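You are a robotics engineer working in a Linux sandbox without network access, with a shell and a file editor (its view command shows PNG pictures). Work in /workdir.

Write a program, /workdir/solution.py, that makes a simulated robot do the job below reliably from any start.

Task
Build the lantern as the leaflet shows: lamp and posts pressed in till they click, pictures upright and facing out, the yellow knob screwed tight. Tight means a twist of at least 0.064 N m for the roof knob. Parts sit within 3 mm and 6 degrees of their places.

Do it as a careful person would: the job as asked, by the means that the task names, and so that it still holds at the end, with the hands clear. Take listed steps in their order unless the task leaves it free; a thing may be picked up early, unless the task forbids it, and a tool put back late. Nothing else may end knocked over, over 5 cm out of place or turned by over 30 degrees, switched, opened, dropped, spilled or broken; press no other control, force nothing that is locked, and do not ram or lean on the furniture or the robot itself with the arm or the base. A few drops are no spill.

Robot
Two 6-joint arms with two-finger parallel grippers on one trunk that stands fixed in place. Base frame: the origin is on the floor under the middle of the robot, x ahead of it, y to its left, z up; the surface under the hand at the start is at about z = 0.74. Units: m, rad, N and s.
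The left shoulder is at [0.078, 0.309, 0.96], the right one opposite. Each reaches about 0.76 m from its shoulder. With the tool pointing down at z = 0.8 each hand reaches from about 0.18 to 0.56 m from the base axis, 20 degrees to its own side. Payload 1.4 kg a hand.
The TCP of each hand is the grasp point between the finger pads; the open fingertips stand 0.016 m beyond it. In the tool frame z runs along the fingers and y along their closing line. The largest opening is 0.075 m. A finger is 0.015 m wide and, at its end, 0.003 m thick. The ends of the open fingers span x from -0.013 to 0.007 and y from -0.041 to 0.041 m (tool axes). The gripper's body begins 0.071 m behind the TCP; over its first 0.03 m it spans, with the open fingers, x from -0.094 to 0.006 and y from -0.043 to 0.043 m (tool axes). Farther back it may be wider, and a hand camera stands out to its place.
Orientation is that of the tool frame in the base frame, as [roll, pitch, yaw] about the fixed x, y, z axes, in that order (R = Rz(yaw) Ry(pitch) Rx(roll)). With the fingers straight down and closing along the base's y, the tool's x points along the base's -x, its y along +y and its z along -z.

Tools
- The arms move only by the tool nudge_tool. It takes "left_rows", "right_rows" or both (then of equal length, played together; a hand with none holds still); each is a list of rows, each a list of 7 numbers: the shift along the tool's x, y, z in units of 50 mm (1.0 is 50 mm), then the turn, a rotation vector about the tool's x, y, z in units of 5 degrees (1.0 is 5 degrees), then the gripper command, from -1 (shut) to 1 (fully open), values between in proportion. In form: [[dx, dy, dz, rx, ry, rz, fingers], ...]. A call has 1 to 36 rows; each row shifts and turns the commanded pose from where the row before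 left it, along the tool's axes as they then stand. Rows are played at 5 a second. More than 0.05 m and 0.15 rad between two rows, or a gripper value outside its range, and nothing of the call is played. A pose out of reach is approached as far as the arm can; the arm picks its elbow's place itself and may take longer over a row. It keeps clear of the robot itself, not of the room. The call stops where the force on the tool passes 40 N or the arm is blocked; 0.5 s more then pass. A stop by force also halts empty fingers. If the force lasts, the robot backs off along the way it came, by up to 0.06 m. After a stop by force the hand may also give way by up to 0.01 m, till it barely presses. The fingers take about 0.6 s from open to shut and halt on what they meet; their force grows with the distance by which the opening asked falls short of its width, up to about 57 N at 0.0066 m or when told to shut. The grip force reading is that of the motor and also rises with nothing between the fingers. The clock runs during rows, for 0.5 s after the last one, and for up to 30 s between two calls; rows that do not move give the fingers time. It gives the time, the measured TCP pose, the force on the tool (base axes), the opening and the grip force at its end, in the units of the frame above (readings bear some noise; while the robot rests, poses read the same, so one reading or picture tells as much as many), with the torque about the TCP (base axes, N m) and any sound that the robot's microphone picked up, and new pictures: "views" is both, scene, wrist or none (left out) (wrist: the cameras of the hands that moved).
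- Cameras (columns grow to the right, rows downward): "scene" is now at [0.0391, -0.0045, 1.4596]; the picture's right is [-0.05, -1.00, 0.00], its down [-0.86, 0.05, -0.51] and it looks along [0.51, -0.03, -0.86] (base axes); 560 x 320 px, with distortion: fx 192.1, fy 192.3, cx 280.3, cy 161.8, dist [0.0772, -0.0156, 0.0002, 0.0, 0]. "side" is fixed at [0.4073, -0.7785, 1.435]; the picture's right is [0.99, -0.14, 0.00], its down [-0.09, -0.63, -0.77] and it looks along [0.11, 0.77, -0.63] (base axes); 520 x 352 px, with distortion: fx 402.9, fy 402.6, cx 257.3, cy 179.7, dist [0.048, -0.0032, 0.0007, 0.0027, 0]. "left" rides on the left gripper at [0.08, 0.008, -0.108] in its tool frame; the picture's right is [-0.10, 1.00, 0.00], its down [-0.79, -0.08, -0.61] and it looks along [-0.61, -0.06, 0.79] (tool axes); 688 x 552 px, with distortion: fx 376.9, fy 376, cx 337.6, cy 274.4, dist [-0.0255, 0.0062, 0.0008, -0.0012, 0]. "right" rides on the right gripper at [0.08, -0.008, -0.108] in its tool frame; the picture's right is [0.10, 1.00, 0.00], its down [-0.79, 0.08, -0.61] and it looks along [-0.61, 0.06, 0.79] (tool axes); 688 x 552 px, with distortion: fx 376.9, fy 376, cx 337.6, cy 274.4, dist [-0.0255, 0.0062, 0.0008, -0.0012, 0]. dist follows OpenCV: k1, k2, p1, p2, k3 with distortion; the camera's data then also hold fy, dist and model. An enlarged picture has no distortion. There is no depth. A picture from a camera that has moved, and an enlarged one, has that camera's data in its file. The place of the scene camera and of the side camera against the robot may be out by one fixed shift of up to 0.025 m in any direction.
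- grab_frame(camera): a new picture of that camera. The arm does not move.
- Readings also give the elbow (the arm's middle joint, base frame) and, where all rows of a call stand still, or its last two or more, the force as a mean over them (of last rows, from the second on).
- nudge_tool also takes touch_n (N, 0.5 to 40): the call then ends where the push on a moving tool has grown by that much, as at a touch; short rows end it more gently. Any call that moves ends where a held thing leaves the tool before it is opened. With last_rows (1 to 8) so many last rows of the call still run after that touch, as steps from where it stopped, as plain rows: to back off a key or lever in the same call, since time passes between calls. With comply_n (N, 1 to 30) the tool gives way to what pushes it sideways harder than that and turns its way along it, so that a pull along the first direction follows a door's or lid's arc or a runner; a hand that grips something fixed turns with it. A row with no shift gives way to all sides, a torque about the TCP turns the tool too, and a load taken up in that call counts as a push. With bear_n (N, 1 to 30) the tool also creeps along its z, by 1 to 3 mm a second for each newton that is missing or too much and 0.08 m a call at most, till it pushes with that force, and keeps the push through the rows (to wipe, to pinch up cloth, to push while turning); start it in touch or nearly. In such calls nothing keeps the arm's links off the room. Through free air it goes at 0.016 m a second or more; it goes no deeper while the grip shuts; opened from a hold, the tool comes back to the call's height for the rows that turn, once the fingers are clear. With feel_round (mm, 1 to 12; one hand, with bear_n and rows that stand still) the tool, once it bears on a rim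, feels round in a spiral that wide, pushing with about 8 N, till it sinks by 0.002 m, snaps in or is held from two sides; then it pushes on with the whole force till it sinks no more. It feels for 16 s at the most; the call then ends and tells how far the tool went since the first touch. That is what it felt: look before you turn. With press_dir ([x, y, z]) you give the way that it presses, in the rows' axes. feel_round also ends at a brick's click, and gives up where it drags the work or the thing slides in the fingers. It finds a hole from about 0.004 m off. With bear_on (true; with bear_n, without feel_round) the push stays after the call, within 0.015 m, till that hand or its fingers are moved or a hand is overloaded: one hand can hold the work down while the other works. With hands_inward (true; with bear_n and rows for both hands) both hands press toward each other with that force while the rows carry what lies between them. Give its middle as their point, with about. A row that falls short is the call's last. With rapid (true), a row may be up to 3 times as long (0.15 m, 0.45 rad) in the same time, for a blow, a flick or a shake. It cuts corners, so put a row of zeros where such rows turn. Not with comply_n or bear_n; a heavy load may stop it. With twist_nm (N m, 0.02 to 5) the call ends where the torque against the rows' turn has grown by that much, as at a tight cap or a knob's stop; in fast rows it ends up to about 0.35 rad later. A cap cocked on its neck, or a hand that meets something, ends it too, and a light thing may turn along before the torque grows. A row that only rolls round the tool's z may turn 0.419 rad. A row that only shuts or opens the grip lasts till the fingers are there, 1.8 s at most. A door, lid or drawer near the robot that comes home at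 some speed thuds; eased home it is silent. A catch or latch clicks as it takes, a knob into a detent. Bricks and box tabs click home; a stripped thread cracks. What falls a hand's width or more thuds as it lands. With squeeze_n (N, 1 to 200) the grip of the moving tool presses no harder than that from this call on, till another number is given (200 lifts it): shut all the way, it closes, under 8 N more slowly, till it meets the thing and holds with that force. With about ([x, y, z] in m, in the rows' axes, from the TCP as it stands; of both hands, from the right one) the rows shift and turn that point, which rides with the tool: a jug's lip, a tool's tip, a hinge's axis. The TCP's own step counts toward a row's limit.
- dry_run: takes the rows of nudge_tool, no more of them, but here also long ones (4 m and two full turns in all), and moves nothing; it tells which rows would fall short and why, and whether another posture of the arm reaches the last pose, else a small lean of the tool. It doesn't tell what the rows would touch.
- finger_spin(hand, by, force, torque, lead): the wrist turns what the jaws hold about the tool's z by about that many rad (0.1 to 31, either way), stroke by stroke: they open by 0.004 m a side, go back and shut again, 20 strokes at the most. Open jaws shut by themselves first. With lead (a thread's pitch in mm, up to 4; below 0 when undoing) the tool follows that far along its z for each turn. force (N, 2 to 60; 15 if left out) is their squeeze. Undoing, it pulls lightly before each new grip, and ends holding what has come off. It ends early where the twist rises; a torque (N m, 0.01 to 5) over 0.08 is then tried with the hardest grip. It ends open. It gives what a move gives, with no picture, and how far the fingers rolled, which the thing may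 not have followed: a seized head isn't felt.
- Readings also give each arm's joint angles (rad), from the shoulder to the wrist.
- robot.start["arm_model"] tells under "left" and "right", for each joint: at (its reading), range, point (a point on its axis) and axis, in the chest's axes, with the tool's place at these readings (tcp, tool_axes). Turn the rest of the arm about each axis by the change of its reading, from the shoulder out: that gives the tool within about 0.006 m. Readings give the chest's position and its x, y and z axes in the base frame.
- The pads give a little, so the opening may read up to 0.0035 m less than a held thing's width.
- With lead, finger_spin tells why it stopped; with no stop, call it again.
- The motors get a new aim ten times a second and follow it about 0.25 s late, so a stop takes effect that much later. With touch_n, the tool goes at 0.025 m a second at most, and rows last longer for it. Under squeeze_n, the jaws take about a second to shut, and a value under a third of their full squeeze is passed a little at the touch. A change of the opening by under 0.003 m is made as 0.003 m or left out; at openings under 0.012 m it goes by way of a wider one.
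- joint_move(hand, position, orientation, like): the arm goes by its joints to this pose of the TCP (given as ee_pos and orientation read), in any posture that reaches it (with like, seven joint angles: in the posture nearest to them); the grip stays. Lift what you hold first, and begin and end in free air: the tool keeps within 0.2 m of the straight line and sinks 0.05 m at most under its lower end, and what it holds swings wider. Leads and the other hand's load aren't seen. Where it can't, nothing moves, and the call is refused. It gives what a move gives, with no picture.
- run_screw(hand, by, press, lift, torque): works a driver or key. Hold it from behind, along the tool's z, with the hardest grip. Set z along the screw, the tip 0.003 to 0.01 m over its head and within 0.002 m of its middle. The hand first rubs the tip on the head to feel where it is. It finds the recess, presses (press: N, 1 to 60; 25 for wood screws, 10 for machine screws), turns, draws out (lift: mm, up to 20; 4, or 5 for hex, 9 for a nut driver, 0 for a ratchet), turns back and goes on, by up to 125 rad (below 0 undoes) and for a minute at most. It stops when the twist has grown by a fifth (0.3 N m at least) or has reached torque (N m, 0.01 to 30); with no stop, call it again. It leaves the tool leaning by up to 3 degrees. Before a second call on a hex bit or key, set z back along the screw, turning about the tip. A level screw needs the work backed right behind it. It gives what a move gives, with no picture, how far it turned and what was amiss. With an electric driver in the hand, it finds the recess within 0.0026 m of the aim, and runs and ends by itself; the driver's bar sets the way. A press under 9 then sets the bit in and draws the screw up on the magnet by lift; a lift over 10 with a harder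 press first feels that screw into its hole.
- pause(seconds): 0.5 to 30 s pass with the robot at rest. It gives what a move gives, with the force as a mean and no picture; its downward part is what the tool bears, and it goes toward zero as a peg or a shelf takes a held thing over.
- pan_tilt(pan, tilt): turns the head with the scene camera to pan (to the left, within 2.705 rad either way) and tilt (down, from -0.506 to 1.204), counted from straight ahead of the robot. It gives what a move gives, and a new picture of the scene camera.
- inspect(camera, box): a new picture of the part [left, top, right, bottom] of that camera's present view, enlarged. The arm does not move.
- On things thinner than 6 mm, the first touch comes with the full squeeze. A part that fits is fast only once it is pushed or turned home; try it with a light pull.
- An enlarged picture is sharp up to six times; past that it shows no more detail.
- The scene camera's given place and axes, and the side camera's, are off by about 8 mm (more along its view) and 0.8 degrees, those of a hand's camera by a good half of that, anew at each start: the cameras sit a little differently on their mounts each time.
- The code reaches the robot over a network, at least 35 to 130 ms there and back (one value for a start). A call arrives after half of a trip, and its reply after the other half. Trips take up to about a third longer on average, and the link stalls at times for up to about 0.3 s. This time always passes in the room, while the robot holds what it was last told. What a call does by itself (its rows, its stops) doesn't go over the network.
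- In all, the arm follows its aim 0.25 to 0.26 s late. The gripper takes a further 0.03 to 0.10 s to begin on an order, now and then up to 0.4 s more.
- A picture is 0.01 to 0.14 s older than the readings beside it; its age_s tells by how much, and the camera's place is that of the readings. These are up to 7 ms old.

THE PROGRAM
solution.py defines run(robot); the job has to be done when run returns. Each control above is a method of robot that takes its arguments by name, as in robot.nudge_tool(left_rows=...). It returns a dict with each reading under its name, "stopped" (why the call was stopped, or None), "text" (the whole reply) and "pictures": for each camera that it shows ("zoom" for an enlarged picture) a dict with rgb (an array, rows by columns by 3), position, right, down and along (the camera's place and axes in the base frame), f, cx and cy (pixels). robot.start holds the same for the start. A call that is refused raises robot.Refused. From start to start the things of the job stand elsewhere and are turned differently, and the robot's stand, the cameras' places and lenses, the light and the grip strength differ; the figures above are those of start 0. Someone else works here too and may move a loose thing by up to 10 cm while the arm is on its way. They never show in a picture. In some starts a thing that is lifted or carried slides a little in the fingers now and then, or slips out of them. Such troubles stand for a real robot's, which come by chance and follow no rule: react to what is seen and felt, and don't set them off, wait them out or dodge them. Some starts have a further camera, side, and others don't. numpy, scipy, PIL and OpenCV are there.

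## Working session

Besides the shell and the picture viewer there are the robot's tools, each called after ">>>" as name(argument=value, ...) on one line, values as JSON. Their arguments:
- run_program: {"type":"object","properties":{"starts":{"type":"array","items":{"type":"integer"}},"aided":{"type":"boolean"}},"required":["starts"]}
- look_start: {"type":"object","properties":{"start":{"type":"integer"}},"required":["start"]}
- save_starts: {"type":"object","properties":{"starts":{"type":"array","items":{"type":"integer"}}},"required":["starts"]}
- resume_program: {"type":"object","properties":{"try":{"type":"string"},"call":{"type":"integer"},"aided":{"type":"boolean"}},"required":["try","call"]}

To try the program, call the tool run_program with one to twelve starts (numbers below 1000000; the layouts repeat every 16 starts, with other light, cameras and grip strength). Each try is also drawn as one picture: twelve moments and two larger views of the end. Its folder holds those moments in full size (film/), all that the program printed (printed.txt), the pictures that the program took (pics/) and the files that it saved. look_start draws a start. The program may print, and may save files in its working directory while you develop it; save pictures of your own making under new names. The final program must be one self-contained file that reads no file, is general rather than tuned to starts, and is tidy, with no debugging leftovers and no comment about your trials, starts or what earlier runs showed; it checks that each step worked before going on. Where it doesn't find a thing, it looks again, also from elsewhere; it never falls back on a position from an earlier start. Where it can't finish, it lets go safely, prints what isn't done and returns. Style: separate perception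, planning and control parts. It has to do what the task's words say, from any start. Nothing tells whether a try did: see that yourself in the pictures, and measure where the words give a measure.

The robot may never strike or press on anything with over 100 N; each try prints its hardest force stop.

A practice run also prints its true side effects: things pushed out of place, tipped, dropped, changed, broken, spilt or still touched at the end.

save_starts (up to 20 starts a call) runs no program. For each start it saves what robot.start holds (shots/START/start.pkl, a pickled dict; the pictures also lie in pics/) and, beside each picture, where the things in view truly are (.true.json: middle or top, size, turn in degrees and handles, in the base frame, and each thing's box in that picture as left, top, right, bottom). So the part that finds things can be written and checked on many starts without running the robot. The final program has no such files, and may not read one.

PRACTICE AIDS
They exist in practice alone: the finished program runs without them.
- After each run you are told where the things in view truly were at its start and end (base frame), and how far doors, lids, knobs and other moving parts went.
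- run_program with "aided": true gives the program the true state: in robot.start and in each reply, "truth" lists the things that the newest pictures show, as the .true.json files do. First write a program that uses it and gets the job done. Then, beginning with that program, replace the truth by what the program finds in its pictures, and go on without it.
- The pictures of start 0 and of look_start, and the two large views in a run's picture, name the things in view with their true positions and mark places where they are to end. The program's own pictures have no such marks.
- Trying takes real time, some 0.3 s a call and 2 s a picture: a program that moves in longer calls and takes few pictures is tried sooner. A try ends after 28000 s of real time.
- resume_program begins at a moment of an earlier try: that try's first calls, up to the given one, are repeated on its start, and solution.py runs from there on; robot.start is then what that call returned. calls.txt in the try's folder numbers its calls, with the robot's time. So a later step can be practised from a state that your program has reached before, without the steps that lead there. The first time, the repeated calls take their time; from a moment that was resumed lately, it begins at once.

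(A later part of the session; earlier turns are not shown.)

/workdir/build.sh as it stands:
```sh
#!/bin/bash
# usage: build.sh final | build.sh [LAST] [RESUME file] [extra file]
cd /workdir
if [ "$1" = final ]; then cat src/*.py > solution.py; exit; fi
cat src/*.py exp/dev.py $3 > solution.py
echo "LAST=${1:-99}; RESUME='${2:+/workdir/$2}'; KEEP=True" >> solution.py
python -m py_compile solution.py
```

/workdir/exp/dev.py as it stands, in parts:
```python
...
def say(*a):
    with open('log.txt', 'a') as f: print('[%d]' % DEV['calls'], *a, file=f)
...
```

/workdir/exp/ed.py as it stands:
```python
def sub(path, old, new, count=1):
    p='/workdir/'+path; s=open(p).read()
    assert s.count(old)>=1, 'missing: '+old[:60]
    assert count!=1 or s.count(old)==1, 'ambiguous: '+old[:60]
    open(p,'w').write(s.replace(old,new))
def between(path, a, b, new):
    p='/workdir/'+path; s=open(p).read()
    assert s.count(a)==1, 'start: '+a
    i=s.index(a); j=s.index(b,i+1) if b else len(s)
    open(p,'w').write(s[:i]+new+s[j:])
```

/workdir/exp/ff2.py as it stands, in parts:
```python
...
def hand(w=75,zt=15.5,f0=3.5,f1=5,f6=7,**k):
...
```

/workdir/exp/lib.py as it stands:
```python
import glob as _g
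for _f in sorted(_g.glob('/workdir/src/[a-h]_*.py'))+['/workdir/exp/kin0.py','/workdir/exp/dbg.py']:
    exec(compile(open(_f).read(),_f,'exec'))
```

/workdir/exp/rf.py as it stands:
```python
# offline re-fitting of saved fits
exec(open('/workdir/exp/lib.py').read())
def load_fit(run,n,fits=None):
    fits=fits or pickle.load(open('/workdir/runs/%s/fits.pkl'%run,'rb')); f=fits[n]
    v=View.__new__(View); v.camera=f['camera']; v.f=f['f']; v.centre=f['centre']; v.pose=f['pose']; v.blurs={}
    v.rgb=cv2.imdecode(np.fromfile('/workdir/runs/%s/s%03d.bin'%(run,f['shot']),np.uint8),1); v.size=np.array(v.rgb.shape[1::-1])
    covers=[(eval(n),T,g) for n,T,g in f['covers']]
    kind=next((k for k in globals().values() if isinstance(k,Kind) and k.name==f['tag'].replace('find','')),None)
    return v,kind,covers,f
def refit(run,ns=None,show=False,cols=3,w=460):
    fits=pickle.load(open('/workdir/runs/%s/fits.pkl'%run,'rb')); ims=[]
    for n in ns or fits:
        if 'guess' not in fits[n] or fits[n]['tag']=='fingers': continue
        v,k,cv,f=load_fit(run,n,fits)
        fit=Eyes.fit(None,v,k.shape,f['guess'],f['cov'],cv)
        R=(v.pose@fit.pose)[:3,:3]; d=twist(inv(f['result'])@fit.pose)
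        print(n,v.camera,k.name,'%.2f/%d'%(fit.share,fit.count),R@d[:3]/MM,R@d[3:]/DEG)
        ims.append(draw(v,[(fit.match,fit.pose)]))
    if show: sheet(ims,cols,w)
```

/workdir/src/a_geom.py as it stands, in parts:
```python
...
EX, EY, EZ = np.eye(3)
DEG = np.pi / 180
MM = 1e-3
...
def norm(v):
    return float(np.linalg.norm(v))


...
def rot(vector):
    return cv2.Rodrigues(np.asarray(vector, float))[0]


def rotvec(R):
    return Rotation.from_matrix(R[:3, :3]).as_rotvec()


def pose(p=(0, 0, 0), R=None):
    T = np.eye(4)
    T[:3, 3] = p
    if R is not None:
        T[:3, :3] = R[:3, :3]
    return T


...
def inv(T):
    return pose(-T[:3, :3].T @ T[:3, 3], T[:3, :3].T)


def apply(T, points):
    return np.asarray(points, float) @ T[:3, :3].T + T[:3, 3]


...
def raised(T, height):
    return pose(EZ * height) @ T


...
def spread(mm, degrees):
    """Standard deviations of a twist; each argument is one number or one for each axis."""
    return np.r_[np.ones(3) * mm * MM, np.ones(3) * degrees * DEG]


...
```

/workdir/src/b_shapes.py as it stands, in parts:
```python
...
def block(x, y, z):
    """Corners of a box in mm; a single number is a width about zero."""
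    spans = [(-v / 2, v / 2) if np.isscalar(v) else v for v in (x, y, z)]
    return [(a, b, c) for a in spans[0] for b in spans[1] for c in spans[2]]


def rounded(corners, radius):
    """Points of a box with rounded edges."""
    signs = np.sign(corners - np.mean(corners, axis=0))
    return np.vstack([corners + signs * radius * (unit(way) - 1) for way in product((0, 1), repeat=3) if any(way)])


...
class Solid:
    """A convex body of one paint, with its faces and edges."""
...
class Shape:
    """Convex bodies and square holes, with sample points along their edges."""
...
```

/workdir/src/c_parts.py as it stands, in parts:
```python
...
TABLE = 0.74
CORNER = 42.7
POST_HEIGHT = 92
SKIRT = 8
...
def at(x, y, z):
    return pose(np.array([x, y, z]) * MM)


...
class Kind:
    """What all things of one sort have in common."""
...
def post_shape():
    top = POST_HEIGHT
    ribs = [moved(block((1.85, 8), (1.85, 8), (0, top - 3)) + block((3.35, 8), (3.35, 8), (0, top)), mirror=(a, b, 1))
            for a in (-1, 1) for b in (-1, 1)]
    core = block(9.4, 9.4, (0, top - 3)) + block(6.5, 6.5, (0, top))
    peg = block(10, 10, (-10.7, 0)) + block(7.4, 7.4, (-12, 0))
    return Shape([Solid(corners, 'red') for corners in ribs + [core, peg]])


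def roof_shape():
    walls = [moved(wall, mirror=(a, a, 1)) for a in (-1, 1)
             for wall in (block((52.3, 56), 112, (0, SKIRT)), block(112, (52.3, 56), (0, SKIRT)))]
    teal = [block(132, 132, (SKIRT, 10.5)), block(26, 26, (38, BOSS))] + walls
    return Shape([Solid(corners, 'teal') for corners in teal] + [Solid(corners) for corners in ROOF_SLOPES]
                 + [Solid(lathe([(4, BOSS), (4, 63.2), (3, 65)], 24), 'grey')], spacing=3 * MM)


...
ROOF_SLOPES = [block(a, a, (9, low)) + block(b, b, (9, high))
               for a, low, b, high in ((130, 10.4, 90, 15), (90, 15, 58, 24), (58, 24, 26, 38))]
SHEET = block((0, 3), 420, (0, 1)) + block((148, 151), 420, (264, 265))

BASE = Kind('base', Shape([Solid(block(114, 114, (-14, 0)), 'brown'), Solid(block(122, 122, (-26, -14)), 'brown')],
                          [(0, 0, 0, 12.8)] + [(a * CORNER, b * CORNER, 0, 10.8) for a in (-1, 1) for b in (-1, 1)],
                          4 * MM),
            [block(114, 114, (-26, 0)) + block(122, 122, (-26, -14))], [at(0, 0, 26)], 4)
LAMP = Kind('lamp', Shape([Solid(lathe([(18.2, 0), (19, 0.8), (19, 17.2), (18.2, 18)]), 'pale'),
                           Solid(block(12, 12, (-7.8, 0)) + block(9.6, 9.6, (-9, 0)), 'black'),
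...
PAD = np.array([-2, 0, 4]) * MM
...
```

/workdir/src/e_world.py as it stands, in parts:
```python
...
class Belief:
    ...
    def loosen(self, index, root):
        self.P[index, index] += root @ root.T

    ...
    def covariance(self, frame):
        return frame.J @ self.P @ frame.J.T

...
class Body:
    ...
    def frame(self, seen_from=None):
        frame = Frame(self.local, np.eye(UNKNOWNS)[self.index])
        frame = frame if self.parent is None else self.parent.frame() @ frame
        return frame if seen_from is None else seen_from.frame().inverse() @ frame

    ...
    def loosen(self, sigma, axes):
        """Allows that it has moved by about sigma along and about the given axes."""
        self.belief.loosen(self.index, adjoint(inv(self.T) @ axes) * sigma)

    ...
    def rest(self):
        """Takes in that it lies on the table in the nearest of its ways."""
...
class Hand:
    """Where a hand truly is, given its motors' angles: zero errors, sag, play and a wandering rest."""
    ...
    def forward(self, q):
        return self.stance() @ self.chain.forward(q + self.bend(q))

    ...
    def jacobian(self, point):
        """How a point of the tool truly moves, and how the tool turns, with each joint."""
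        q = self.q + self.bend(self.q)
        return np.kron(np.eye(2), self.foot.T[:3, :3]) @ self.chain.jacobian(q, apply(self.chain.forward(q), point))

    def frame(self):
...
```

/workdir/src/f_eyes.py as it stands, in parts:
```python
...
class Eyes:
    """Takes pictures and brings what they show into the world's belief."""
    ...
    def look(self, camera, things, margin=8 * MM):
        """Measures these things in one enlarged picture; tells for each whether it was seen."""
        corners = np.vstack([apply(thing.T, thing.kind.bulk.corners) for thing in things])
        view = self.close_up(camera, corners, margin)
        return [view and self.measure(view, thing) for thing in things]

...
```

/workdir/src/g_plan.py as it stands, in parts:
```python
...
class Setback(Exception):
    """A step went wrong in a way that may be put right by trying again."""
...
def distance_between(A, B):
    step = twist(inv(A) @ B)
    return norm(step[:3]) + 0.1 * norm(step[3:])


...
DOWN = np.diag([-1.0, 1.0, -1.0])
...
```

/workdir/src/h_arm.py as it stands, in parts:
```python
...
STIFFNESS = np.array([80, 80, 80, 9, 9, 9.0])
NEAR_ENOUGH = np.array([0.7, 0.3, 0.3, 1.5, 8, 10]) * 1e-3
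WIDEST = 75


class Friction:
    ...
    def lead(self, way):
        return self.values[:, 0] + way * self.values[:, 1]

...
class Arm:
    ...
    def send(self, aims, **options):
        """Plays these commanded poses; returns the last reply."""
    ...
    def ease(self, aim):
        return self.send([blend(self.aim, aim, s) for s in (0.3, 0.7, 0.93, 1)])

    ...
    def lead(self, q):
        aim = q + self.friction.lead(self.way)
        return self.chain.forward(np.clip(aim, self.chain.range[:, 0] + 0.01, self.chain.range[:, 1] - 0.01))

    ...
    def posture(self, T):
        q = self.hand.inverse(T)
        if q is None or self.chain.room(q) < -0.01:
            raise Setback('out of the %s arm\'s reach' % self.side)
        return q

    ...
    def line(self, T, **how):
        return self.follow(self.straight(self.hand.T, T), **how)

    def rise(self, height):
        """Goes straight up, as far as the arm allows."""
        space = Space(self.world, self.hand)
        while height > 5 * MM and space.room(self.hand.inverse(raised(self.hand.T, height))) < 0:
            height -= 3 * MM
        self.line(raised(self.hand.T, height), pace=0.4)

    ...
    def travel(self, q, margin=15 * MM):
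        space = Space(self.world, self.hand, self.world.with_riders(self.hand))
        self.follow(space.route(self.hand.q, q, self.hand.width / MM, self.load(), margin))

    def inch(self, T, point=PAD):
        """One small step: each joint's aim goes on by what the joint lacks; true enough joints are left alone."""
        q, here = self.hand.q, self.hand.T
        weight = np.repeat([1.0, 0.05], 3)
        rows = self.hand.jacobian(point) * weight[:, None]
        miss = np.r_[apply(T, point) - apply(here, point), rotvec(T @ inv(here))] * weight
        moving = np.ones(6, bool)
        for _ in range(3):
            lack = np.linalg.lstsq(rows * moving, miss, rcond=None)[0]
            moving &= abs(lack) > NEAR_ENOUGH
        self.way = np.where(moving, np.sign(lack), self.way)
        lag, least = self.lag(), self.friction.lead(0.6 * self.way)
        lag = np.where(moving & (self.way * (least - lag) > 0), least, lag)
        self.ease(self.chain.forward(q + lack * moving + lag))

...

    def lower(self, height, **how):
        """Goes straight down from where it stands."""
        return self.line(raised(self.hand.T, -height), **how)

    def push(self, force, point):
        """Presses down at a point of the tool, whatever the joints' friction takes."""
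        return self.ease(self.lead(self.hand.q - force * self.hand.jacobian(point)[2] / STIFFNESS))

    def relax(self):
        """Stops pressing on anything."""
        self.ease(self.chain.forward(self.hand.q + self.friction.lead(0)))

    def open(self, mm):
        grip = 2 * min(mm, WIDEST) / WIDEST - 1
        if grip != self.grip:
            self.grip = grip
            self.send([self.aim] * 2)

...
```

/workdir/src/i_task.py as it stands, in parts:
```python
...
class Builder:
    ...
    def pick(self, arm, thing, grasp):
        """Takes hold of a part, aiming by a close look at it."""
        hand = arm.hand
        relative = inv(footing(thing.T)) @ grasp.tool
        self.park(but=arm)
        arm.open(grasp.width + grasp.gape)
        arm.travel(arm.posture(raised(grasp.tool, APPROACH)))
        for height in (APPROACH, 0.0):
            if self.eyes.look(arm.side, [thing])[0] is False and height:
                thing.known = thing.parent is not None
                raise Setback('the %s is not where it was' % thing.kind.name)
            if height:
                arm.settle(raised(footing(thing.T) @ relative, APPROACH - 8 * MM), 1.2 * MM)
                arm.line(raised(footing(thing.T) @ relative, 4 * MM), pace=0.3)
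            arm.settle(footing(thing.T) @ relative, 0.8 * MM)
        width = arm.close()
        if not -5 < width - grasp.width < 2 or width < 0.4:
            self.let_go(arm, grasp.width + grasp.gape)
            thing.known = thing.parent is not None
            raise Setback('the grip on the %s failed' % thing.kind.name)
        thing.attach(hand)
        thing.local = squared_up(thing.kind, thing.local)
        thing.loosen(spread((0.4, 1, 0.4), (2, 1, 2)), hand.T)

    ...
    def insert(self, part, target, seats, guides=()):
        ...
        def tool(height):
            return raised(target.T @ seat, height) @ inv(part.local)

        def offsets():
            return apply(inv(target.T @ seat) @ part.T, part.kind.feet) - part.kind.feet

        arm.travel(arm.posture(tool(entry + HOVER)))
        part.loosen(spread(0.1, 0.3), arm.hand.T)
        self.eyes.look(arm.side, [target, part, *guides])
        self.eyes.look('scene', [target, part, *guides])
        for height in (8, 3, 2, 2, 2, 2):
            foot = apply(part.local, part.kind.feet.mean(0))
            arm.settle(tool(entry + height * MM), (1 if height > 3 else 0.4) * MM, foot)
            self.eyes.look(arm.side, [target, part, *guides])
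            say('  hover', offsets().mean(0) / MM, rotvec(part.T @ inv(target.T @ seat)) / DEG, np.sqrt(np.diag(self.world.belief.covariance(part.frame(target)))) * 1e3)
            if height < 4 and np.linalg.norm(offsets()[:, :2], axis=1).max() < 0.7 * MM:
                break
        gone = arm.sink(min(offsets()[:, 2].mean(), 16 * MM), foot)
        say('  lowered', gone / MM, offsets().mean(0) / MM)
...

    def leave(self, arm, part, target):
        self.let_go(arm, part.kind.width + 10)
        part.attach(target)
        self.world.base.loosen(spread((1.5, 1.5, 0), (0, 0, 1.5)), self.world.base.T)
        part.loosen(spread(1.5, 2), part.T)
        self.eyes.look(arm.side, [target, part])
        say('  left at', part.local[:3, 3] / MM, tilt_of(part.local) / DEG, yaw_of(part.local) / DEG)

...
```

View /workdir/pics/m.png

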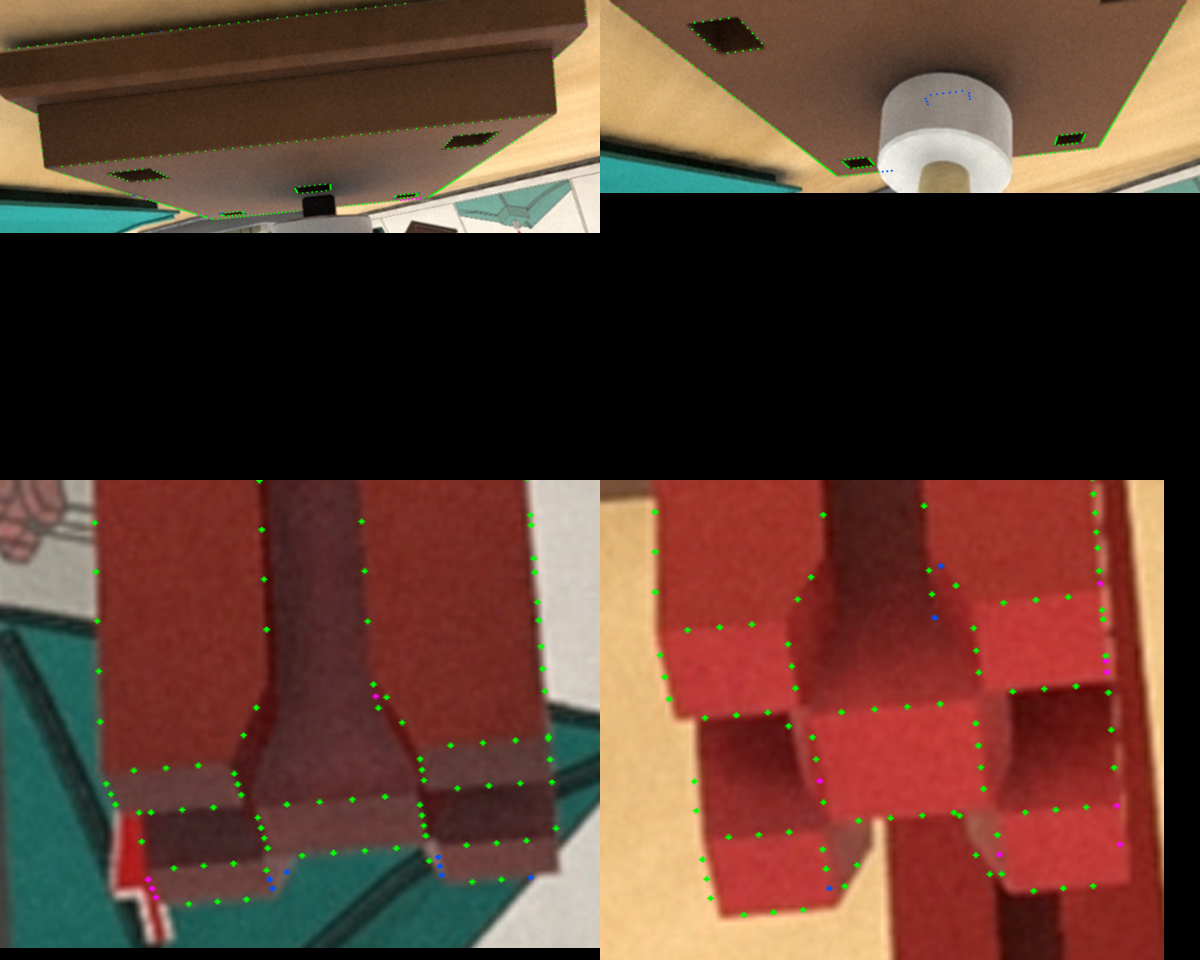

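```bash
cd /workdir && python - <<'EOF'
exec(open('/workdir/exp/ed.py').read())
sub('src/c_parts.py','CORNER = 42.7','CORNER = 42')
sub('src/c_parts.py','block(9.4, 9.4, (0, top - 3)) + block(6.5, 6.5, (0, top))','block(8.3, 8.3, (0, top - 3)) + block(6.1, 6.1, (0, top))')
between('src/c_parts.py',"BASE = Kind(","LAMP = Kind(",'''BASE = Kind('base', Shape([Solid(block(111.6, 111.6, (-14, 0)), 'brown'),
                           Solid(rounded(block(121.8, 121.8, (-24.2, -13.8)), 2.2), 'brown')],
                          [(0, 0, 0, 12.7)] + [(a * CORNER, b * CORNER, 0, 10.7) for a in (-1, 1) for b in (-1, 1)],
                          4 * MM),
            [block(112, 112, (-26, 0)) + block(122, 122, (-26, -14))], [at(0, 0, 26)], 4)
''')
EOF
cat > /tmp/a.py <<'EOF'
exec(open('/workdir/exp/rf.py').read())
def pair(run,a,b):
    out=[]
    for n in (a,b):
        v,k,cv,f=load_fit(run,n); G=f['result'].copy()
        if k is BASE: G[:3,3]*=42/42.9
        fit=Eyes.fit(None,v,k.shape,G,cov(1,.5),cv); out.append(fit.pose)
    r=inv(out[0])@out[1]; print(run,a,k.name,r[:3,3]/MM,'cam',inv(out[0])[:3,3]/MM,'base z in its frame %.1f'%(inv(r)[2,3]/MM))
for a,b in ((31,32),(29,30),(40,41),(42,43)): pair('019_start0',a,b)
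for r in ('012_start0','017_start0'):
  for a,b in ((12,13),(14,15),(16,17),(19,20),(22,21),(23,24)): pair(r,a,b)
pair('012_start0',38,39)
for a in (36,38,44,48): pair('017_start0',a,a+1)
EOF
python /tmp/a.py
```

```text
019_start0 31 post [41.91 41.73  0.39] cam [-83.74  50.16 177.87] base z in its frame -0.0
019_start0 29 post [42.52 41.58  1.07] cam [-84.53  48.56 133.36] base z in its frame 0.1
019_start0 40 post [-32.91  38.5   11.01] cam [-155.39   44.08  163.97] base z in its frame -11.6
019_start0 42 post [-33.95  39.11  11.15] cam [-156.46   44.14  207.57] base z in its frame -11.2
012_start0 12 roof [ 104.73 -194.72  -26.71] cam [-149.7  102.6  226.1] base z in its frame 24.6
012_start0 14 roof [ 107.94 -198.24  -29.05] cam [-247.56  181.78  260.02] base z in its frame 26.5
012_start0 16 roof [ 112.01 -199.89  -26.92] cam [-281.6   114.63   65.75] base z in its frame 33.9
012_start0 19 roof [ 103.55 -191.51  -27.84] cam [ -16.18 -200.81  233.4 ] base z in its frame 26.4
012_start0 22 roof [ 102.47 -190.34  -27.48] cam [ 119.23 -358.04  168.55] base z in its frame 27.0
012_start0 23 roof [ 108.08 -194.72  -28.36] cam [-231.64  -51.35  195.88] base z in its frame 27.8
017_start0 12 roof [ 104.54 -194.49  -26.63] cam [-151.73   99.81  225.78] base z in its frame 24.2
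017_start0 14 roof [ 107.91 -197.95  -28.63] cam [-244.33  182.86  262.3 ] base z in its frame 26.5
017_start0 16 roof [ 110.14 -198.06  -26.63] cam [-279.85  116.2    65.87] base z in its frame 32.7
017_start0 19 roof [ 103.52 -191.6   -27.4 ] cam [ -18.82 -207.98  233.08] base z in its frame 26.2
017_start0 22 roof [ 102.53 -189.95  -27.68] cam [ 119.75 -356.96  170.22] base z in its frame 27.1
017_start0 23 roof [ 108.02 -194.59  -28.36] cam [-230.85  -53.31  196.09] base z in its frame 27.8
012_start0 38 lamp [11.28 -1.01  9.39] cam [-130.53    5.15   59.82] base z in its frame -9.5
017_start0 36 lamp [ 2.41  0.21 10.83] cam [-136.15   12.31   23.65] base z in its frame -10.8
017_start0 38 lamp [ 4.09 -0.38  9.19] cam [-134.77   11.51   20.29] base z in its frame -9.1
017_start0 44 lamp [-2.16 -0.79  6.42] cam [-138.59    1.46   61.54] base z in its frame -6.8
017_start0 48 lamp [-2.1  -0.83  6.37] cam [-138.1     1.23   62.61] base z in its frame -6.8
```

```bash
cd /workdir && python - <<'EOF'
exec(open('/workdir/exp/ed.py').read())
sub('src/c_parts.py','(block((52.3, 56), 112, (0, SKIRT)), block(112, (52.3, 56), (0, SKIRT)))','(block((51.8, 55.5), 111, (0, SKIRT)), block(111, (51.8, 55.5), (0, SKIRT)))')
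sub('src/c_parts.py','teal = [block(132, 132, (SKIRT, 10.5))','teal = [block(130.8, 130.8, (SKIRT, 10.5))')
sub('src/c_parts.py','((130, 10.4, 90, 15)','((129, 10.4, 90, 15)')
sub('src/h_arm.py','[0.7, 0.3, 0.3, 1.5, 8, 10]','[0.8, 0.3, 0.3, 10, 10, 8]')
between('src/h_arm.py',"    def inch(self","    def lower(self",'''    def inch(self, T, point, wrist):
        """One small step: each joint's aim goes on by what the joint lacks. The jerky wrist may be left at rest."""
        q, here = self.hand.q, self.hand.T
        weight = np.repeat([1.0, 0.02], 3)
        rows = self.hand.jacobian(point) * weight[:, None]
        miss = np.r_[apply(T, point) - apply(here, point), rotvec(T @ inv(here))] * weight
        moving = ~WRIST | wrist
        for _ in range(3):
            lack = np.linalg.lstsq(rows * moving, miss, rcond=None)[0]
            moving &= abs(lack) > NEAR_ENOUGH * (WRIST | (_ > 0))
        self.way = np.where(moving, np.sign(lack), self.way)
        lag, least = self.lag(), self.friction.lead(0.6 * self.way * moving)
        lag = np.where(np.where(moving, self.way * (least - lag) > 0, WRIST), least, lag)
        self.ease(self.chain.forward(q + lack * moving + lag))

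    def settle(self, T, tolerance, point=PAD, steps=6):
        """Inches toward T until this point of the tool stands true."""
        if distance_between(self.hand.T, T) > 0.02:
            self.line(T, pace=0.4)
        for step in range(steps):
            askew = step < 3 and norm(rotvec(T @ inv(self.hand.T)) * (1, 1, 1.6)) > 1.3 * DEG
            miss = norm((apply(self.hand.T, point) - apply(T, point)) * (1, 1, 0.5))
            if miss < tolerance and not askew:
                return
            self.inch(T, point, askew or miss > 4 * MM)

    def sink(self, depth, point):
        """Lowers a held part gently; tells how far it went before something held it up."""
        start, gone, stalls = self.hand.T, 0.0, 0
        while gone < depth - 0.5 * MM and stalls < 4:
            if stalls < 2:
                self.inch(raised(start, -gone - 2.5 * MM), point, gone > 6 * MM)
            else:
                self.push(2.0 * stalls - 1, point)
            before, gone = gone, (apply(start, point) - apply(self.hand.T, point))[2]
            stalls = stalls + 1 if gone - before < (1 if stalls < 2 else 1.5) * MM else 0
        return gone

''')
between('src/i_task.py',"        for height in (8, 3, 2, 2, 2, 2):","    def leave(",'''        for _ in range(6):
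            for _ in range(5):
                foot = apply(part.local, part.kind.feet.mean(0))
                arm.settle(tool(entry + 2.5 * MM), 0.6 * MM, foot)
                self.eyes.look(arm.side, [target, part, *guides])
                say('  hover', offsets().mean(0) / MM, rotvec(part.T @ inv(target.T @ seat)) / DEG, np.sqrt(np.diag(self.world.belief.covariance(part.frame(target)))) * 1e3)
                if abs(offsets()[:, :2]).max() < 0.9 * MM:
                    break
            gone = arm.sink(offsets()[:, 2].mean() - entry + 7 * MM, foot)
            say('  lowered', gone / MM, offsets().mean(0) / MM)
            target.loosen(spread((1, 1, 0), (0, 0, 1)), target.T)
            part.loosen(spread(0.3, 1), arm.hand.T)
            self.world.belief.loosen(slice(arm.hand.index.stop - 6, arm.hand.index.stop), np.diag(2 * Hand.WANDER))
            self.eyes.look(arm.side, [target, part, *guides])
            say('  seen', offsets().mean(0) / MM)
            if offsets()[:, 2].mean() < entry - 3 * MM:
                return arm, seat
            arm.relax()
            arm.rise(8 * MM)
        raise Setback('the %s does not go in' % part.kind.name)

    def press_home(self, arm, part, target, seat):
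        for force in (3, 8, 14, 20, 26, 32):
            reply = arm.push(force, part.local[:3, 3])
            say('  push', force, (inv(target.T @ seat) @ part.T)[:3, 3] / MM, reply[arm.side + '_contact_force'])
            if 'snap' in reply['text']:
                break

''')
sub('src/i_task.py',"APPROACH - 8 * MM), 1.2 * MM)","APPROACH - 8 * MM), 2 * MM)")
sub('src/i_task.py',"relative, 0.8 * MM)","relative, 1.2 * MM)")
EOF
./build.sh 9
```

```text
(no output)
```

>>> run_program(starts=[0], aided=true)

```text
start 0: the program ran to its end; ended at 88 s after 42 calls; force stops 0; side effects: none; picture: runs/020_start0/film.png
truly, at the start (base frame, m): lantern base middle [0.39, -0.094, 0.753], turned 53.0 degrees; picture panel middle [0.5, -0.28, 0.789], turned -90.0 degrees; picture panel middle [0.56, -0.28, 0.789], turned -90.0 degrees; picture panel middle [0.5, -0.39, 0.789], turned -90.0 degrees; picture panel middle [0.56, -0.39, 0.789], turned -90.0 degrees; lantern roof middle [0.356, -0.31, 0.772], turned -94.0 degrees; corner post middle [0.53, 0.195, 0.798], turned -90.0 degrees; corner post middle [0.53, 0.145, 0.798], turned -90.0 degrees; corner post middle [0.53, 0.095, 0.798], turned -90.0 degrees; corner post middle [0.53, 0.045, 0.798], turned -90.0 degrees; candle lamp middle [0.374, 0.146, 0.758], turned -130.0 degrees; roof knob middle [0.608, 0.269, 0.752], turned 148.0 degrees
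truly, at the end (base frame, m): lantern base middle [0.39, -0.094, 0.753], turned 53.0 degrees; picture panel middle [0.5, -0.28, 0.789], turned -90.0 degrees; picture panel middle [0.56, -0.28, 0.789], turned -90.0 degrees; picture panel middle [0.5, -0.39, 0.789], turned -90.0 degrees; picture panel middle [0.56, -0.39, 0.789], turned -90.0 degrees; lantern roof middle [0.356, -0.31, 0.772], turned -94.0 degrees; corner post middle [0.53, 0.195, 0.798], turned -90.0 degrees; corner post middle [0.53, 0.145, 0.798], turned -90.0 degrees; corner post middle [0.53, 0.095, 0.798], turned -90.0 degrees; corner post middle [0.53, 0.045, 0.798], turned -90.0 degrees; candle lamp middle [0.374, 0.146, 0.758], turned -130.0 degrees; roof knob middle [0.608, 0.269, 0.752], turned 148.0 degrees; leaflet middle [0.73, -0.107, 0.873], turned -74.0 degrees
Traceback (most recent call last):
  File "solution.py", line 2059, in run
    else: step()
          ~~~~^^
  File "solution.py", line 1876, in set_lamp
    arm, seat = self.insert(lamp, base, QUARTERS)
                ~~~~~~~~~~~^^^^^^^^^^^^^^^^^^^^^^
  File "solution.py", line 1821, in insert
    arm, goal = self.fetch(part, lambda: [target.T @ seat for seat in seats], entry)
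                ~~~~~~~~~~^^^^^^^^^^^^^^^^^^^^^^^^^^^^^^^^^^^^^^^^^^^^^^^^^^^^^^^^^^
  File "solution.py", line 1810, in fetch
    self.pick(arm, thing, move.grasp)
    ~~~~~~~~~^^^^^^^^^^^^^^^^^^^^^^^^
  File "solution.py", line 1762, in pick
    arm.settle(raised(footing(thing.T) @ relative, APPROACH - 8 * MM), 2 * MM)
    ~~~~~~~~~~^^^^^^^^^^^^^^^^^^^^^^^^^^^^^^^^^^^^^^^^^^^^^^^^^^^^^^^^^^^^^^^^
  File "solution.py", line 1965, in <lambda>
    setattr(cls, name, lambda *a, **k: f(old, *a, **k))
                                       ~^^^^^^^^^^^^^^
  File "solution.py", line 2007, in _
    c = DEV['calls']; r = old(self, T, tolerance, point, *a, **k)
                          ~~~^^^^^^^^^^^^^^^^^^^^^^^^^^^^^^^^^^^^
  File "solution.py", line 1612, in settle
    self.inch(T, point, askew or miss > 4 * MM)
    ~~~~~~~~~^^^^^^^^^^^^^^^^^^^^^^^^^^^^^^^^^^
  File "solution.py", line 1965, in <lambda>
    setattr(cls, name, lambda *a, **k: f(old, *a, **k))
                                       ~^^^^^^^^^^^^^^
  File "solution.py", line 1996, in _
    q = self.hand.q; r = old(self, T, point, *a, **k)
                         ~~~^^^^^^^^^^^^^^^^^^^^^^^^^
  File "solution.py", line 1594, in inch
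    moving = ~WRIST | wrist
              ^^^^^
NameError: name 'WRIST' is not defined
END real 74s cpu 8s
```

```bash
cd /workdir && sed -n '/STEP 2/,$p' runs/020_start0/log.txt | grep -v "TRUTH.*\(panel\|leaf\)\| v[0-9]* .* ok \|     inch\|     push" | cut -c1-150
```

```text
[36] STEP 2 the lamp real 65s
[38]   PLAN lamp from [371.7 148.6 758.3] left w38 c=1.3 tilt 35 yaw -130 -> [389.3 -91.8 765.8]  0.1s
```

```bash
cd /workdir && cat > exp/lint.py <<'EOF'
import dis,builtins,types,re,ast
src=open('/workdir/solution.py').read(); code=compile(src,'s','exec')
def walk(c):
    yield c
    for k in c.co_consts:
        if isinstance(k,types.CodeType): yield from walk(k)
ins=[i for c in walk(code) for i in dis.get_instructions(c)]
stored={i.argval for i in ins if i.opname in('STORE_NAME','STORE_GLOBAL','STORE_ATTR')}|set(dir(builtins))|{'__name__','__annotations__'}
bad={i.argval for i in ins if i.opname in('LOAD_GLOBAL','LOAD_NAME')}-stored-{'extra'}
tree=ast.parse(src); stored|={n.target.id for n in ast.walk(tree) if isinstance(n,ast.AnnAssign)}
bad|={m for m in re.findall(r'\b(?:self|arm|hand|world|eyes|planner|thing|part|kind|belief|space|grasp|move|target|base)\.(\w+)',src) if m not in stored}
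if bad: print('UNDEFINED',bad)
import sys
if len(sys.argv)>1:
    names={n.name for n in ast.walk(tree) if isinstance(n,(ast.FunctionDef,ast.ClassDef))}|{t.id for n in tree.body if isinstance(n,ast.Assign) for t in n.targets if isinstance(t,ast.Name)}
    print('unused',[n for n in names if len(re.findall(r'\b%s\b'%n,src))<2],'long',[k+1 for k,l in enumerate(src.split('\n')) if len(l)>120])
EOF
sed -i 's/python -m py_compile solution.py/python exp\/lint.py/' build.sh
python - <<'EOF'
exec(open('/workdir/exp/ed.py').read())
sub('src/h_arm.py',"WIDEST = 75\n","WRIST = np.arange(6) > 2\nWIDEST = 75\n")
sub('src/h_arm.py','''        for _ in range(3):
            lack = np.linalg.lstsq(rows * moving, miss, rcond=None)[0]
            moving &= abs(lack) > NEAR_ENOUGH * (WRIST | (_ > 0))
''','''        for near_enough in (NEAR_ENOUGH * WRIST, NEAR_ENOUGH):
            lack = np.linalg.lstsq(rows * moving, miss, rcond=None)[0]
            moving &= abs(lack) > near_enough
''')
EOF
./build.sh 9 runs/020_start0/state_36.pkl
```

```text
(no output)
```

>>> resume_program(try="020_start0", call=36)

```text
start 0: the program ran to its end; ended at 237 s after 117 calls; force stops 0; side effects: ln lamp is still touched; picture: runs/021_start0/film.png
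truly, at the start (base frame, m): lantern base middle [0.39, -0.094, 0.753], turned 53.0 degrees; picture panel middle [0.5, -0.28, 0.789], turned -90.0 degrees; picture panel middle [0.56, -0.28, 0.789], turned -90.0 degrees; picture panel middle [0.5, -0.39, 0.789], turned -90.0 degrees; picture panel middle [0.56, -0.39, 0.789], turned -90.0 degrees; lantern roof middle [0.356, -0.31, 0.772], turned -94.0 degrees; corner post middle [0.53, 0.195, 0.798], turned -90.0 degrees; corner post middle [0.53, 0.145, 0.798], turned -90.0 degrees; corner post middle [0.53, 0.095, 0.798], turned -90.0 degrees; corner post middle [0.53, 0.045, 0.798], turned -90.0 degrees; candle lamp middle [0.374, 0.146, 0.758], turned -130.0 degrees; roof knob middle [0.608, 0.269, 0.752], turned 148.0 degrees
truly, at the end (base frame, m): lantern base middle [0.379, -0.08, 0.765], turned 52.0 degrees; picture panel middle [0.5, -0.28, 0.789], turned -90.0 degrees; picture panel middle [0.56, -0.28, 0.789], turned -90.0 degrees; picture panel middle [0.5, -0.39, 0.789], turned -90.0 degrees; picture panel middle [0.56, -0.39, 0.789], turned -90.0 degrees; lantern roof middle [0.356, -0.31, 0.772], turned -94.0 degrees; corner post middle [0.53, 0.195, 0.798], turned -90.0 degrees; corner post middle [0.53, 0.145, 0.798], turned -90.0 degrees; corner post middle [0.53, 0.095, 0.798], turned -90.0 degrees; corner post middle [0.53, 0.045, 0.798], turned -90.0 degrees; candle lamp middle [0.38, -0.082, 0.795], turned 142.0 degrees; roof knob middle [0.608, 0.269, 0.752], turned 148.0 degrees; leaflet middle [0.73, -0.107, 0.873], turned -74.0 degrees
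Traceback (most recent call last):
  File "solution.py", line 2060, in run
    else: step()
          ~~~~^^
  File "solution.py", line 1897, in press_lamp
    arm.rise(APPROACH)
    ~~~~~~~~^^^^^^^^^^
  File "solution.py", line 1577, in rise
    self.line(raised(self.hand.T, height), pace=0.4)
    ~~~~~~~~~^^^^^^^^^^^^^^^^^^^^^^^^^^^^^^^^^^^^^^^
  File "solution.py", line 1570, in line
    return self.follow(self.straight(self.hand.T, T), **how)
           ~~~~~~~~~~~^^^^^^^^^^^^^^^^^^^^^^^^^^^^^^^^^^^^^^
  File "solution.py", line 1555, in follow
    raise Setback('the %s arm met something' % self.side)
<run_path>.Setback: the left arm met something
END real 193s cpu 4s
```

```bash
cd /workdir && sed -n '/STEP 2/,$p' runs/021_start0/log.txt | grep -v "TRUTH.*\(panel\|leaf\)\| v[0-9]* .* ok \|     inch\|     push" | cut -c1-150
```

```text
[36] STEP 2 the lamp real 43s
[38]   PLAN lamp from [371.7 148.6 758.3] left w38 c=1.3 tilt 35 yaw -130 -> [389.3 -91.8 765.8]  0.2s
[43]     settle 1 [-1.1  1.3 -0.5]
[46]     settle 2 [-0.5 -0.8 -0.7]
[47]     settle 0 [-0.1 -0.6 -0.8]
[55]     v009 scene lamp NOT SEEN 0.00/0 [] [0. 0. 0.] [0. 0. 0.]
[61]     settle 6 [ 1.1 -1.8  1.1]
[62]   hover [ 1.6 -1.4 11.8] [ 0.2 -0.  -0. ] [ 0.5  0.2  0.1  4.5  6.  11.5]
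[68]     settle 6 [ 2.7 -1.3  2.7]
[69]   hover [ 2.8 -0.2 14.4] [ 0.  -0.4  0. ] [ 0.5  0.1  0.1  4.2  5.5 10.7]
[75]     settle 6 [ 0.1 -0.5 -0.1]
[76]   hover [ 0.7  0.1 11.5] [ 0.4 -0.1  0.1] [ 0.5  0.1  0.1  3.9  5.1 10.3]
[82]   lowered 4.061324680636913 [ 1.5 -0.9  7.5]
[83]   seen [3.  1.1 9.3]
[91]     settle 6 [ 0.3 -0.5 -0. ]
[92]   hover [-0.8 -2.1 10. ] [0.2 0.4 0.1] [ 0.6  0.2  0.2  6.8 11.3 14.5]
[97]     settle 5 [-0.1  0.5  0.2]
[98]   hover [-0.4  0.4 11.2] [0.  0.3 0.3] [ 0.5  0.2  0.2  5.9  9.8 13.6]
[108]   lowered 3.6492459658608034 [-0.  -1.8  7.6]
[109]   seen [ 1.2 -0.8  9.4]
[117]     settle 6 [ 0.2 -0.3 -0.2]
[118]   hover [-1.4 -1.   9.1] [ 0.1  0.4 -0.1] [ 0.6  0.2  0.2  6.3 11.1 16.1]
[124]     settle 6 [ 0.9 -2.2  2.3]
[125]   hover [ 2.2 -1.1 13.8] [-0.3  0.1 -0. ] [ 0.5  0.2  0.2  5.5  8.5 13.9]
[127]     settle 2 [-0.3  0.3  0.1]
[128]   hover [-0.5  0.  11.3] [ 0.1  0.4 -0.1] [ 0.5  0.1  0.2  5.   7.9 13.3]
[132]   lowered 9.714009155257441 [-0.7 -0.4  1.6]
[133]   seen [-0.3 -0.1  2.1]
[137]   left at [-0.5 -0.1  1.8] 0.616545328167024 -0.7455311871276962
[137] STEP 3 room to build real 173s
[137] STEP 4 the lamp's click real 173s
[137]   PLAN lamp from [389.2 -91.3 784.7] left w38 c=1.2 tilt -20 yaw -38 -> [ 319.7 -109.6  767.8]  0.1s
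[141]     settle 1 [ 0.6 -0.4  1.1]
[143]     settle 1 [-0.   0.4 -1.2]
[145]     settle 1 [ 0.7  0.7 -1.1]
[148]   push 3 [-0.7  0.4  1.6] [-2.2, 2.3, 0.1]
[149]   push 8 [-1.4  0.1  0.5] [5.4, -6.8, 4.2]
[150]     >> nudge_tool None ['heard: snap'] ["left joints allow a turn about the tool's z of", 'heard']
[150]   push 14 [-2.4 -0.2 -1.8] [0.9, -2.0, 9.4]
[153]   SETBACK the left arm met something
```

```bash
cd /workdir && sed -n '/^\[56/,/^\[109/p' runs/021_start0/log.txt | grep -v " v[0-9]* .* ok \|settle" | sed 's/  */ /g' | cut -c1-120; grep -c . runs/021_start0/calls.txt
```

```text
[56] inch [ 0.8 1.8 -0.8] [ 0.3 -0.1 0.2] dq [ 3.1 36.5 2.7 -47. 1.6 -0.2] lag [ 4 16 1 -20 -2 -1]
[57] inch [ 1.8 -1.8 0.8] [ 0.1 -0.3 0.1] dq [ 2.5 3.9 -12.1 1.7 -0. 0.1] lag [ 5 12 -9 -1 0 -2]
[58] inch [ 1.6 -1.6 1.1] [ 0.1 -0.2 0.1] dq [-0. -1.9 0.4 3.4 0.2 0.2] lag [ 5 -10 5 -3 -1 -2]
[59] inch [-0.7 0.6 -2.1] [0.5 0. 0. ] dq [ 1.2 1.6 8.3 -2.2 -0.2 -0.2] lag [ 4 -14 3 3 0 -1]
[60] inch [ 1.5 -1.7 1.1] [ 0.3 -0.2 0. ] dq [ -0.9 -1.8 -10.8 5.9 -0.4 -1. ] lag [ 5 -16 -8 -5 0 -1]
[61] inch [ 1.1 -1.8 1.1] [ 0.3 -0.2 0. ] dq [ 1. -0.3 1.3 -0.1 0.5 0.1] lag [ 4 -18 2 1 -1 -2]
[62] hover [ 1.6 -1.4 11.8] [ 0.2 -0. -0. ] [ 0.5 0.2 0.1 4.5 6. 11.5]
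[63] inch [-1.6 -0.4 -0.9] [ 0.5 0.1 -0.1] dq [-4. -3. 7.9 0.2 0.2 -0.1] lag [ -2 -19 1 1 -1 -2]
[64] inch [ 0.1 0.6 -0.5] [0.5 0. 0.2] dq [-2.9 -0. -1. -0.5 2.6 0. ] lag [ -5 -19 -19 1 -3 -2]
[65] inch [ 2.5 -3. 3.1] [-0. -0.3 0.1] dq [ -0.2 -0.1 -11.1 0.7 -0.9 -0.2] lag [ -4 -20 -9 0 0 -2]
[66] inch [ 1.5 -1.9 2.8] [-0. -0.3 0.1] dq [ 0.3 -2.9 7.5 -3.9 -0.1 0.1] lag [ -5 -17 5 -16 0 -2]
[67] inch [-0.4 1.3 -0.6] [ 0.4 -0.1 0.1] dq [-0.3 2.8 11.2 -5.3 0.2 -2.1] lag [-4 11 -1 6 -1 0]
[68] inch [ 2.7 -1.3 2.7] [ 0.1 -0.4 0.2] dq [ 3.4 -0.2 -13.3 5.6 -0. 0.2] lag [ 0 13 -9 -5 0 -2]
[69] hover [ 2.8 -0.2 14.4] [ 0. -0.4 0. ] [ 0.5 0.1 0.1 4.2 5.5 10.7]
[70] inch [ 0.4 -2.7 2.5] [ 0.1 -0.3 -0.1] dq [ 3.8 0.3 0.7 1.1 0.6 -0.1] lag [ 0 14 2 0 -1 -2]
[71] inch [-1.9 -0.4 -0.6] [ 0.5 -0. -0.2] dq [-4.2 0.7 7.9 0.3 -0.7 -0.2] lag [-2 15 -1 1 0 -2]
[72] inch [-0.3 -1.3 0.1] [ 0.3 -0.1 -0.1] dq [-1.6 2.4 -5.8 -0.5 0.3 1.9] lag [ -6 13 -16 1 -1 -4]
[73] inch [ 0.1 -1. 0.1] [ 0.4 -0. -0. ] dq [-1.1 -1.7 -1.3 3.6 -0.2 0.3] lag [-7 -7 1 -3 0 -2]
[74] inch [ 0.1 -0.6 -0.2] [0.4 0. 0. ] dq [-0.4 0.2 0.6 0.1 -0. -0.4] lag [-8 -9 3 1 0 -1]
[75] inch [ 0.1 -0.5 -0.1] [0.4 0. 0. ] dq [-0.1 -0.2 0.1 0.1 0.3 0.3] lag [ -8 -11 5 1 -1 -2]
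[76] hover [ 0.7 0.1 11.5] [ 0.4 -0.1 0.1] [ 0.5 0.1 0.1 3.9 5.1 10.3]
[77] inch [ 1.2 -1.1 2.6] [-0.1 -0.1 0. ] dq [-0.7 5.4 -6.2 -0.6 0.1 0. ] lag [ -7 13 -16 1 -1 -2]
[78] inch [1.7 0.4 0.7] [0.1 0.1 0.1] dq [-2.7 3.5 0.6 0.5 -0.8 -0.3] lag [-5 13 -2 0 0 -1]
[79] inch [ 2.2 -0.8 2. ] [0.1 0. 0.2] dq [ 5.6 4.3 -6.4 1.7 1.1 0.4] lag [ 0 14 -13 -1 -2 -2]
[80] inch [ 1.9 -1.3 2.4] [0.1 0. 0. ] dq [ 0.9 0.8 -0.6 0.3 -0.6 -1.7] lag [ 4 16 1 1 0 0]
[81] push 3.0 [-1.2 0.1 -1.3]
[82] push 5.0 [-0.8 -0.1 -0.4]
[82] lowered 4.061324680636913 [ 1.5 -0.9 7.5]
[83] seen [3. 1.1 9.3]
[86] inch [1.2 0.2 1.3] [ 0.4 -0.1 0.4] dq [ 4.1 1.2 0.6 1.5 1.7 -0.2] lag [ 4 10 -3 -1 -2 -2]
[87] inch [-0.1 -1. 1.4] [ 0.4 -0.1 0.2] dq [ 3.4 -0.1 -0.1 -0.1 0.2 0.2] lag [ 3 12 -3 0 0 -2]
[88] inch [-1.1 -1.3 1. ] [ 0.4 -0. 0.1] dq [-2.9 0.4 1.1 -0.6 -0.2 -0.1] lag [-3 15 -3 1 0 -2]
[89] inch [ 0.8 -1.2 0.9] [ 0.3 -0.1 0.3] dq [-3. 3.3 -5. -0.4 0.3 0. ] lag [ -5 13 -14 0 0 -2]
[90] inch [ 0.5 -0.9 0.6] [ 0.3 -0.1 0.3] dq [ 0.1 -2.1 3.2 -2.5 0.1 -0.1] lag [ -5 -10 -3 3 0 -2]
[91] inch [ 0.3 -0.5 -0. ] [ 0.4 -0. 0.3] dq [-0.1 0.7 0.6 0.3 -0.1 0.1] lag [ -5 -12 0 0 0 -2]
[92] hover [-0.8 -2.1 10. ] [0.2 0.4 0.1] [ 0.6 0.2 0.2 6.8 11.3 14.5]
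[93] inch [-0.9 -0.4 -1.3] [0.2 0.4 0.2] dq [-2.6 -0.3 -0. 0. -0.2 -0.1] lag [ -7 -15 0 0 0 -2]
[94] inch [-0.9 -0.4 -1.2] [0.2 0.4 0.2] dq [ 0. -0.1 0. 0. 0. -0. ] lag [ -9 -18 1 0 0 -2]
[95] inch [ 0.7 0.7 -0.6] [0.1 0.3 0.4] dq [-3.8 -1.4 0.2 -0. -0.1 -0.2] lag [ -7 -20 2 0 0 -2]
[96] inch [ 0.9 1.5 -0.2] [0.1 0.3 0.6] dq [ 4.6 -2.4 2.5 -0.3 0.2 1.1] lag [ 0 -19 0 0 0 -3]
[97] inch [-0.1 0.5 0.2] [0.1 0.3 0.4] dq [ 3. 1.3 -0.7 0.4 0.7 0.2] lag [ 2 9 -20 0 -1 -2]
[98] hover [-0.4 0.4 11.2] [0. 0.3 0.3] [ 0.5 0.2 0.2 5.9 9.8 13.6]
[99] inch [ 2.1 -2.9 5.2] [-0.4 -0.3 -0. ] dq [-0.4 0.7 -9.2 -0.3 -0.9 -0.1] lag [ 3 16 -15 0 1 -2]
[100] inch [ 1.7 -2.3 1.9] [-0.2 -0.1 -0. ] dq [-0.1 -1.5 -0.4 4.8 -0.1 -0.1] lag [ 3 -11 6 -5 0 -2]
[101] push 3.0 [-4.1 3.9 -5.1]
[102] inch [ 1. -3.7 4.9] [ 0.5 0.7 -0.2] dq [ -4.8 9.9 -23.7 7. 1.8 1.9] lag [-2 14 -9 -7 -2 -4]
[103] inch [ 1.3 -3.2 2.4] [ 0.5 0.7 -0.1] dq [-1. -1.7 0.4 1. 0.2 0.2] lag [ -6 -10 5 -1 0 -2]
[104] push 3.0 [-1.7 1.5 -2.2]
[105] inch [ 0.2 -2. 3.4] [ 0.5 1.1 -0. ] dq [ 0.5 1. -0.3 -2. 3.9 1.1] lag [-8 13 12 2 -4 -3]
[106] inch [ 0.5 -1.8 2.4] [ 0.4 1. -0. ] dq [-0.6 0.3 3.4 -7. 0.2 -0.8] lag [-9 16 11 7 0 -1]
[107] push 3.0 [-1.2 -0.4 -0.7]
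[108] push 5.0 [-0.4 0.1 -0.7]
[108] lowered 3.6492459658608034 [-0. -1.8 7.6]
153
```

```bash
cd /workdir && cat > exp/x1.py <<'EOF'
def extra(b):
    arm=b.arms[b.world.hands['left']]; h=arm.hand; ch=arm.chain; rng=np.random.default_rng(1)
    T=pose((.33,-.05,.88),rot(EZ*-50*DEG)@rot(-EY*20*DEG)@DOWN)
    arm.travel(arm.posture(T)); q0=h.q+arm.friction.lead(0); arm.ease(ch.forward(q0))
    P=dict(lin8=np.r_[.5,np.linspace(1,0,9),0],lin16=np.r_[.5,np.linspace(1,0,17),0],quad=np.r_[.5,np.linspace(1,0,11)**2,0],dith=np.r_[np.linspace(.7,0,13)*(-1)**np.arange(13),0],
           buzz=np.r_[.6,-.6,.3*(-1)**np.arange(10),0,0])
    for j,amp in ((3,45),(2,30),(0,25),(4,40)):
        for name,p in P.items():
            L=[];O=[];X=[]
            for i in range(8):
                qa=q0.copy(); qa[j]+=rng.uniform(-4e-3,4e-3); q=h.q
                arm.send([ch.forward(qa+np.eye(6)[j]*amp*1e-3*s) for s in p])
                L.append((qa-h.q)[j]*1e3); O.append((qa-h.q)*1e3); X.append(rot(EZ*55*DEG)@(apply(ch.forward(h.q),(.03,0,.08))-apply(ch.forward(qa),(.03,0,.08)))*1e3)
            say('J%d'%(j+1),name,np.array(L),'sd',np.std(O,0),'tip',np.std(X,0))
EOF
./build.sh 2 runs/020_start0/state_36.pkl exp/x1.py
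```

```text
(no output)
```

>>> resume_program(try="020_start0", call=36)

```text
start 0: the program ran to its end; ended at 639 s after 162 calls; force stops 0; side effects: none; picture: runs/022_start0/film.png
truly, at the start (base frame, m): lantern base middle [0.39, -0.094, 0.753], turned 53.0 degrees; picture panel middle [0.5, -0.28, 0.789], turned -90.0 degrees; picture panel middle [0.56, -0.28, 0.789], turned -90.0 degrees; picture panel middle [0.5, -0.39, 0.789], turned -90.0 degrees; picture panel middle [0.56, -0.39, 0.789], turned -90.0 degrees; lantern roof middle [0.356, -0.31, 0.772], turned -94.0 degrees; corner post middle [0.53, 0.195, 0.798], turned -90.0 degrees; corner post middle [0.53, 0.145, 0.798], turned -90.0 degrees; corner post middle [0.53, 0.095, 0.798], turned -90.0 degrees; corner post middle [0.53, 0.045, 0.798], turned -90.0 degrees; candle lamp middle [0.374, 0.146, 0.758], turned -130.0 degrees; roof knob middle [0.608, 0.269, 0.752], turned 148.0 degrees
truly, at the end (base frame, m): lantern base middle [0.39, -0.094, 0.753], turned 53.0 degrees; picture panel middle [0.5, -0.28, 0.789], turned -90.0 degrees; picture panel middle [0.56, -0.28, 0.789], turned -90.0 degrees; picture panel middle [0.5, -0.39, 0.789], turned -90.0 degrees; picture panel middle [0.56, -0.39, 0.789], turned -90.0 degrees; lantern roof middle [0.356, -0.31, 0.772], turned -94.0 degrees; corner post middle [0.53, 0.195, 0.798], turned -90.0 degrees; corner post middle [0.53, 0.145, 0.798], turned -90.0 degrees; corner post middle [0.53, 0.095, 0.798], turned -90.0 degrees; corner post middle [0.53, 0.045, 0.798], turned -90.0 degrees; candle lamp middle [0.374, 0.146, 0.758], turned -130.0 degrees; roof knob middle [0.608, 0.269, 0.752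], turned 148.0 degrees; leaflet middle [0.73, -0.107, 0.873], turned -74.0 degrees
END real 279s cpu 2s
```

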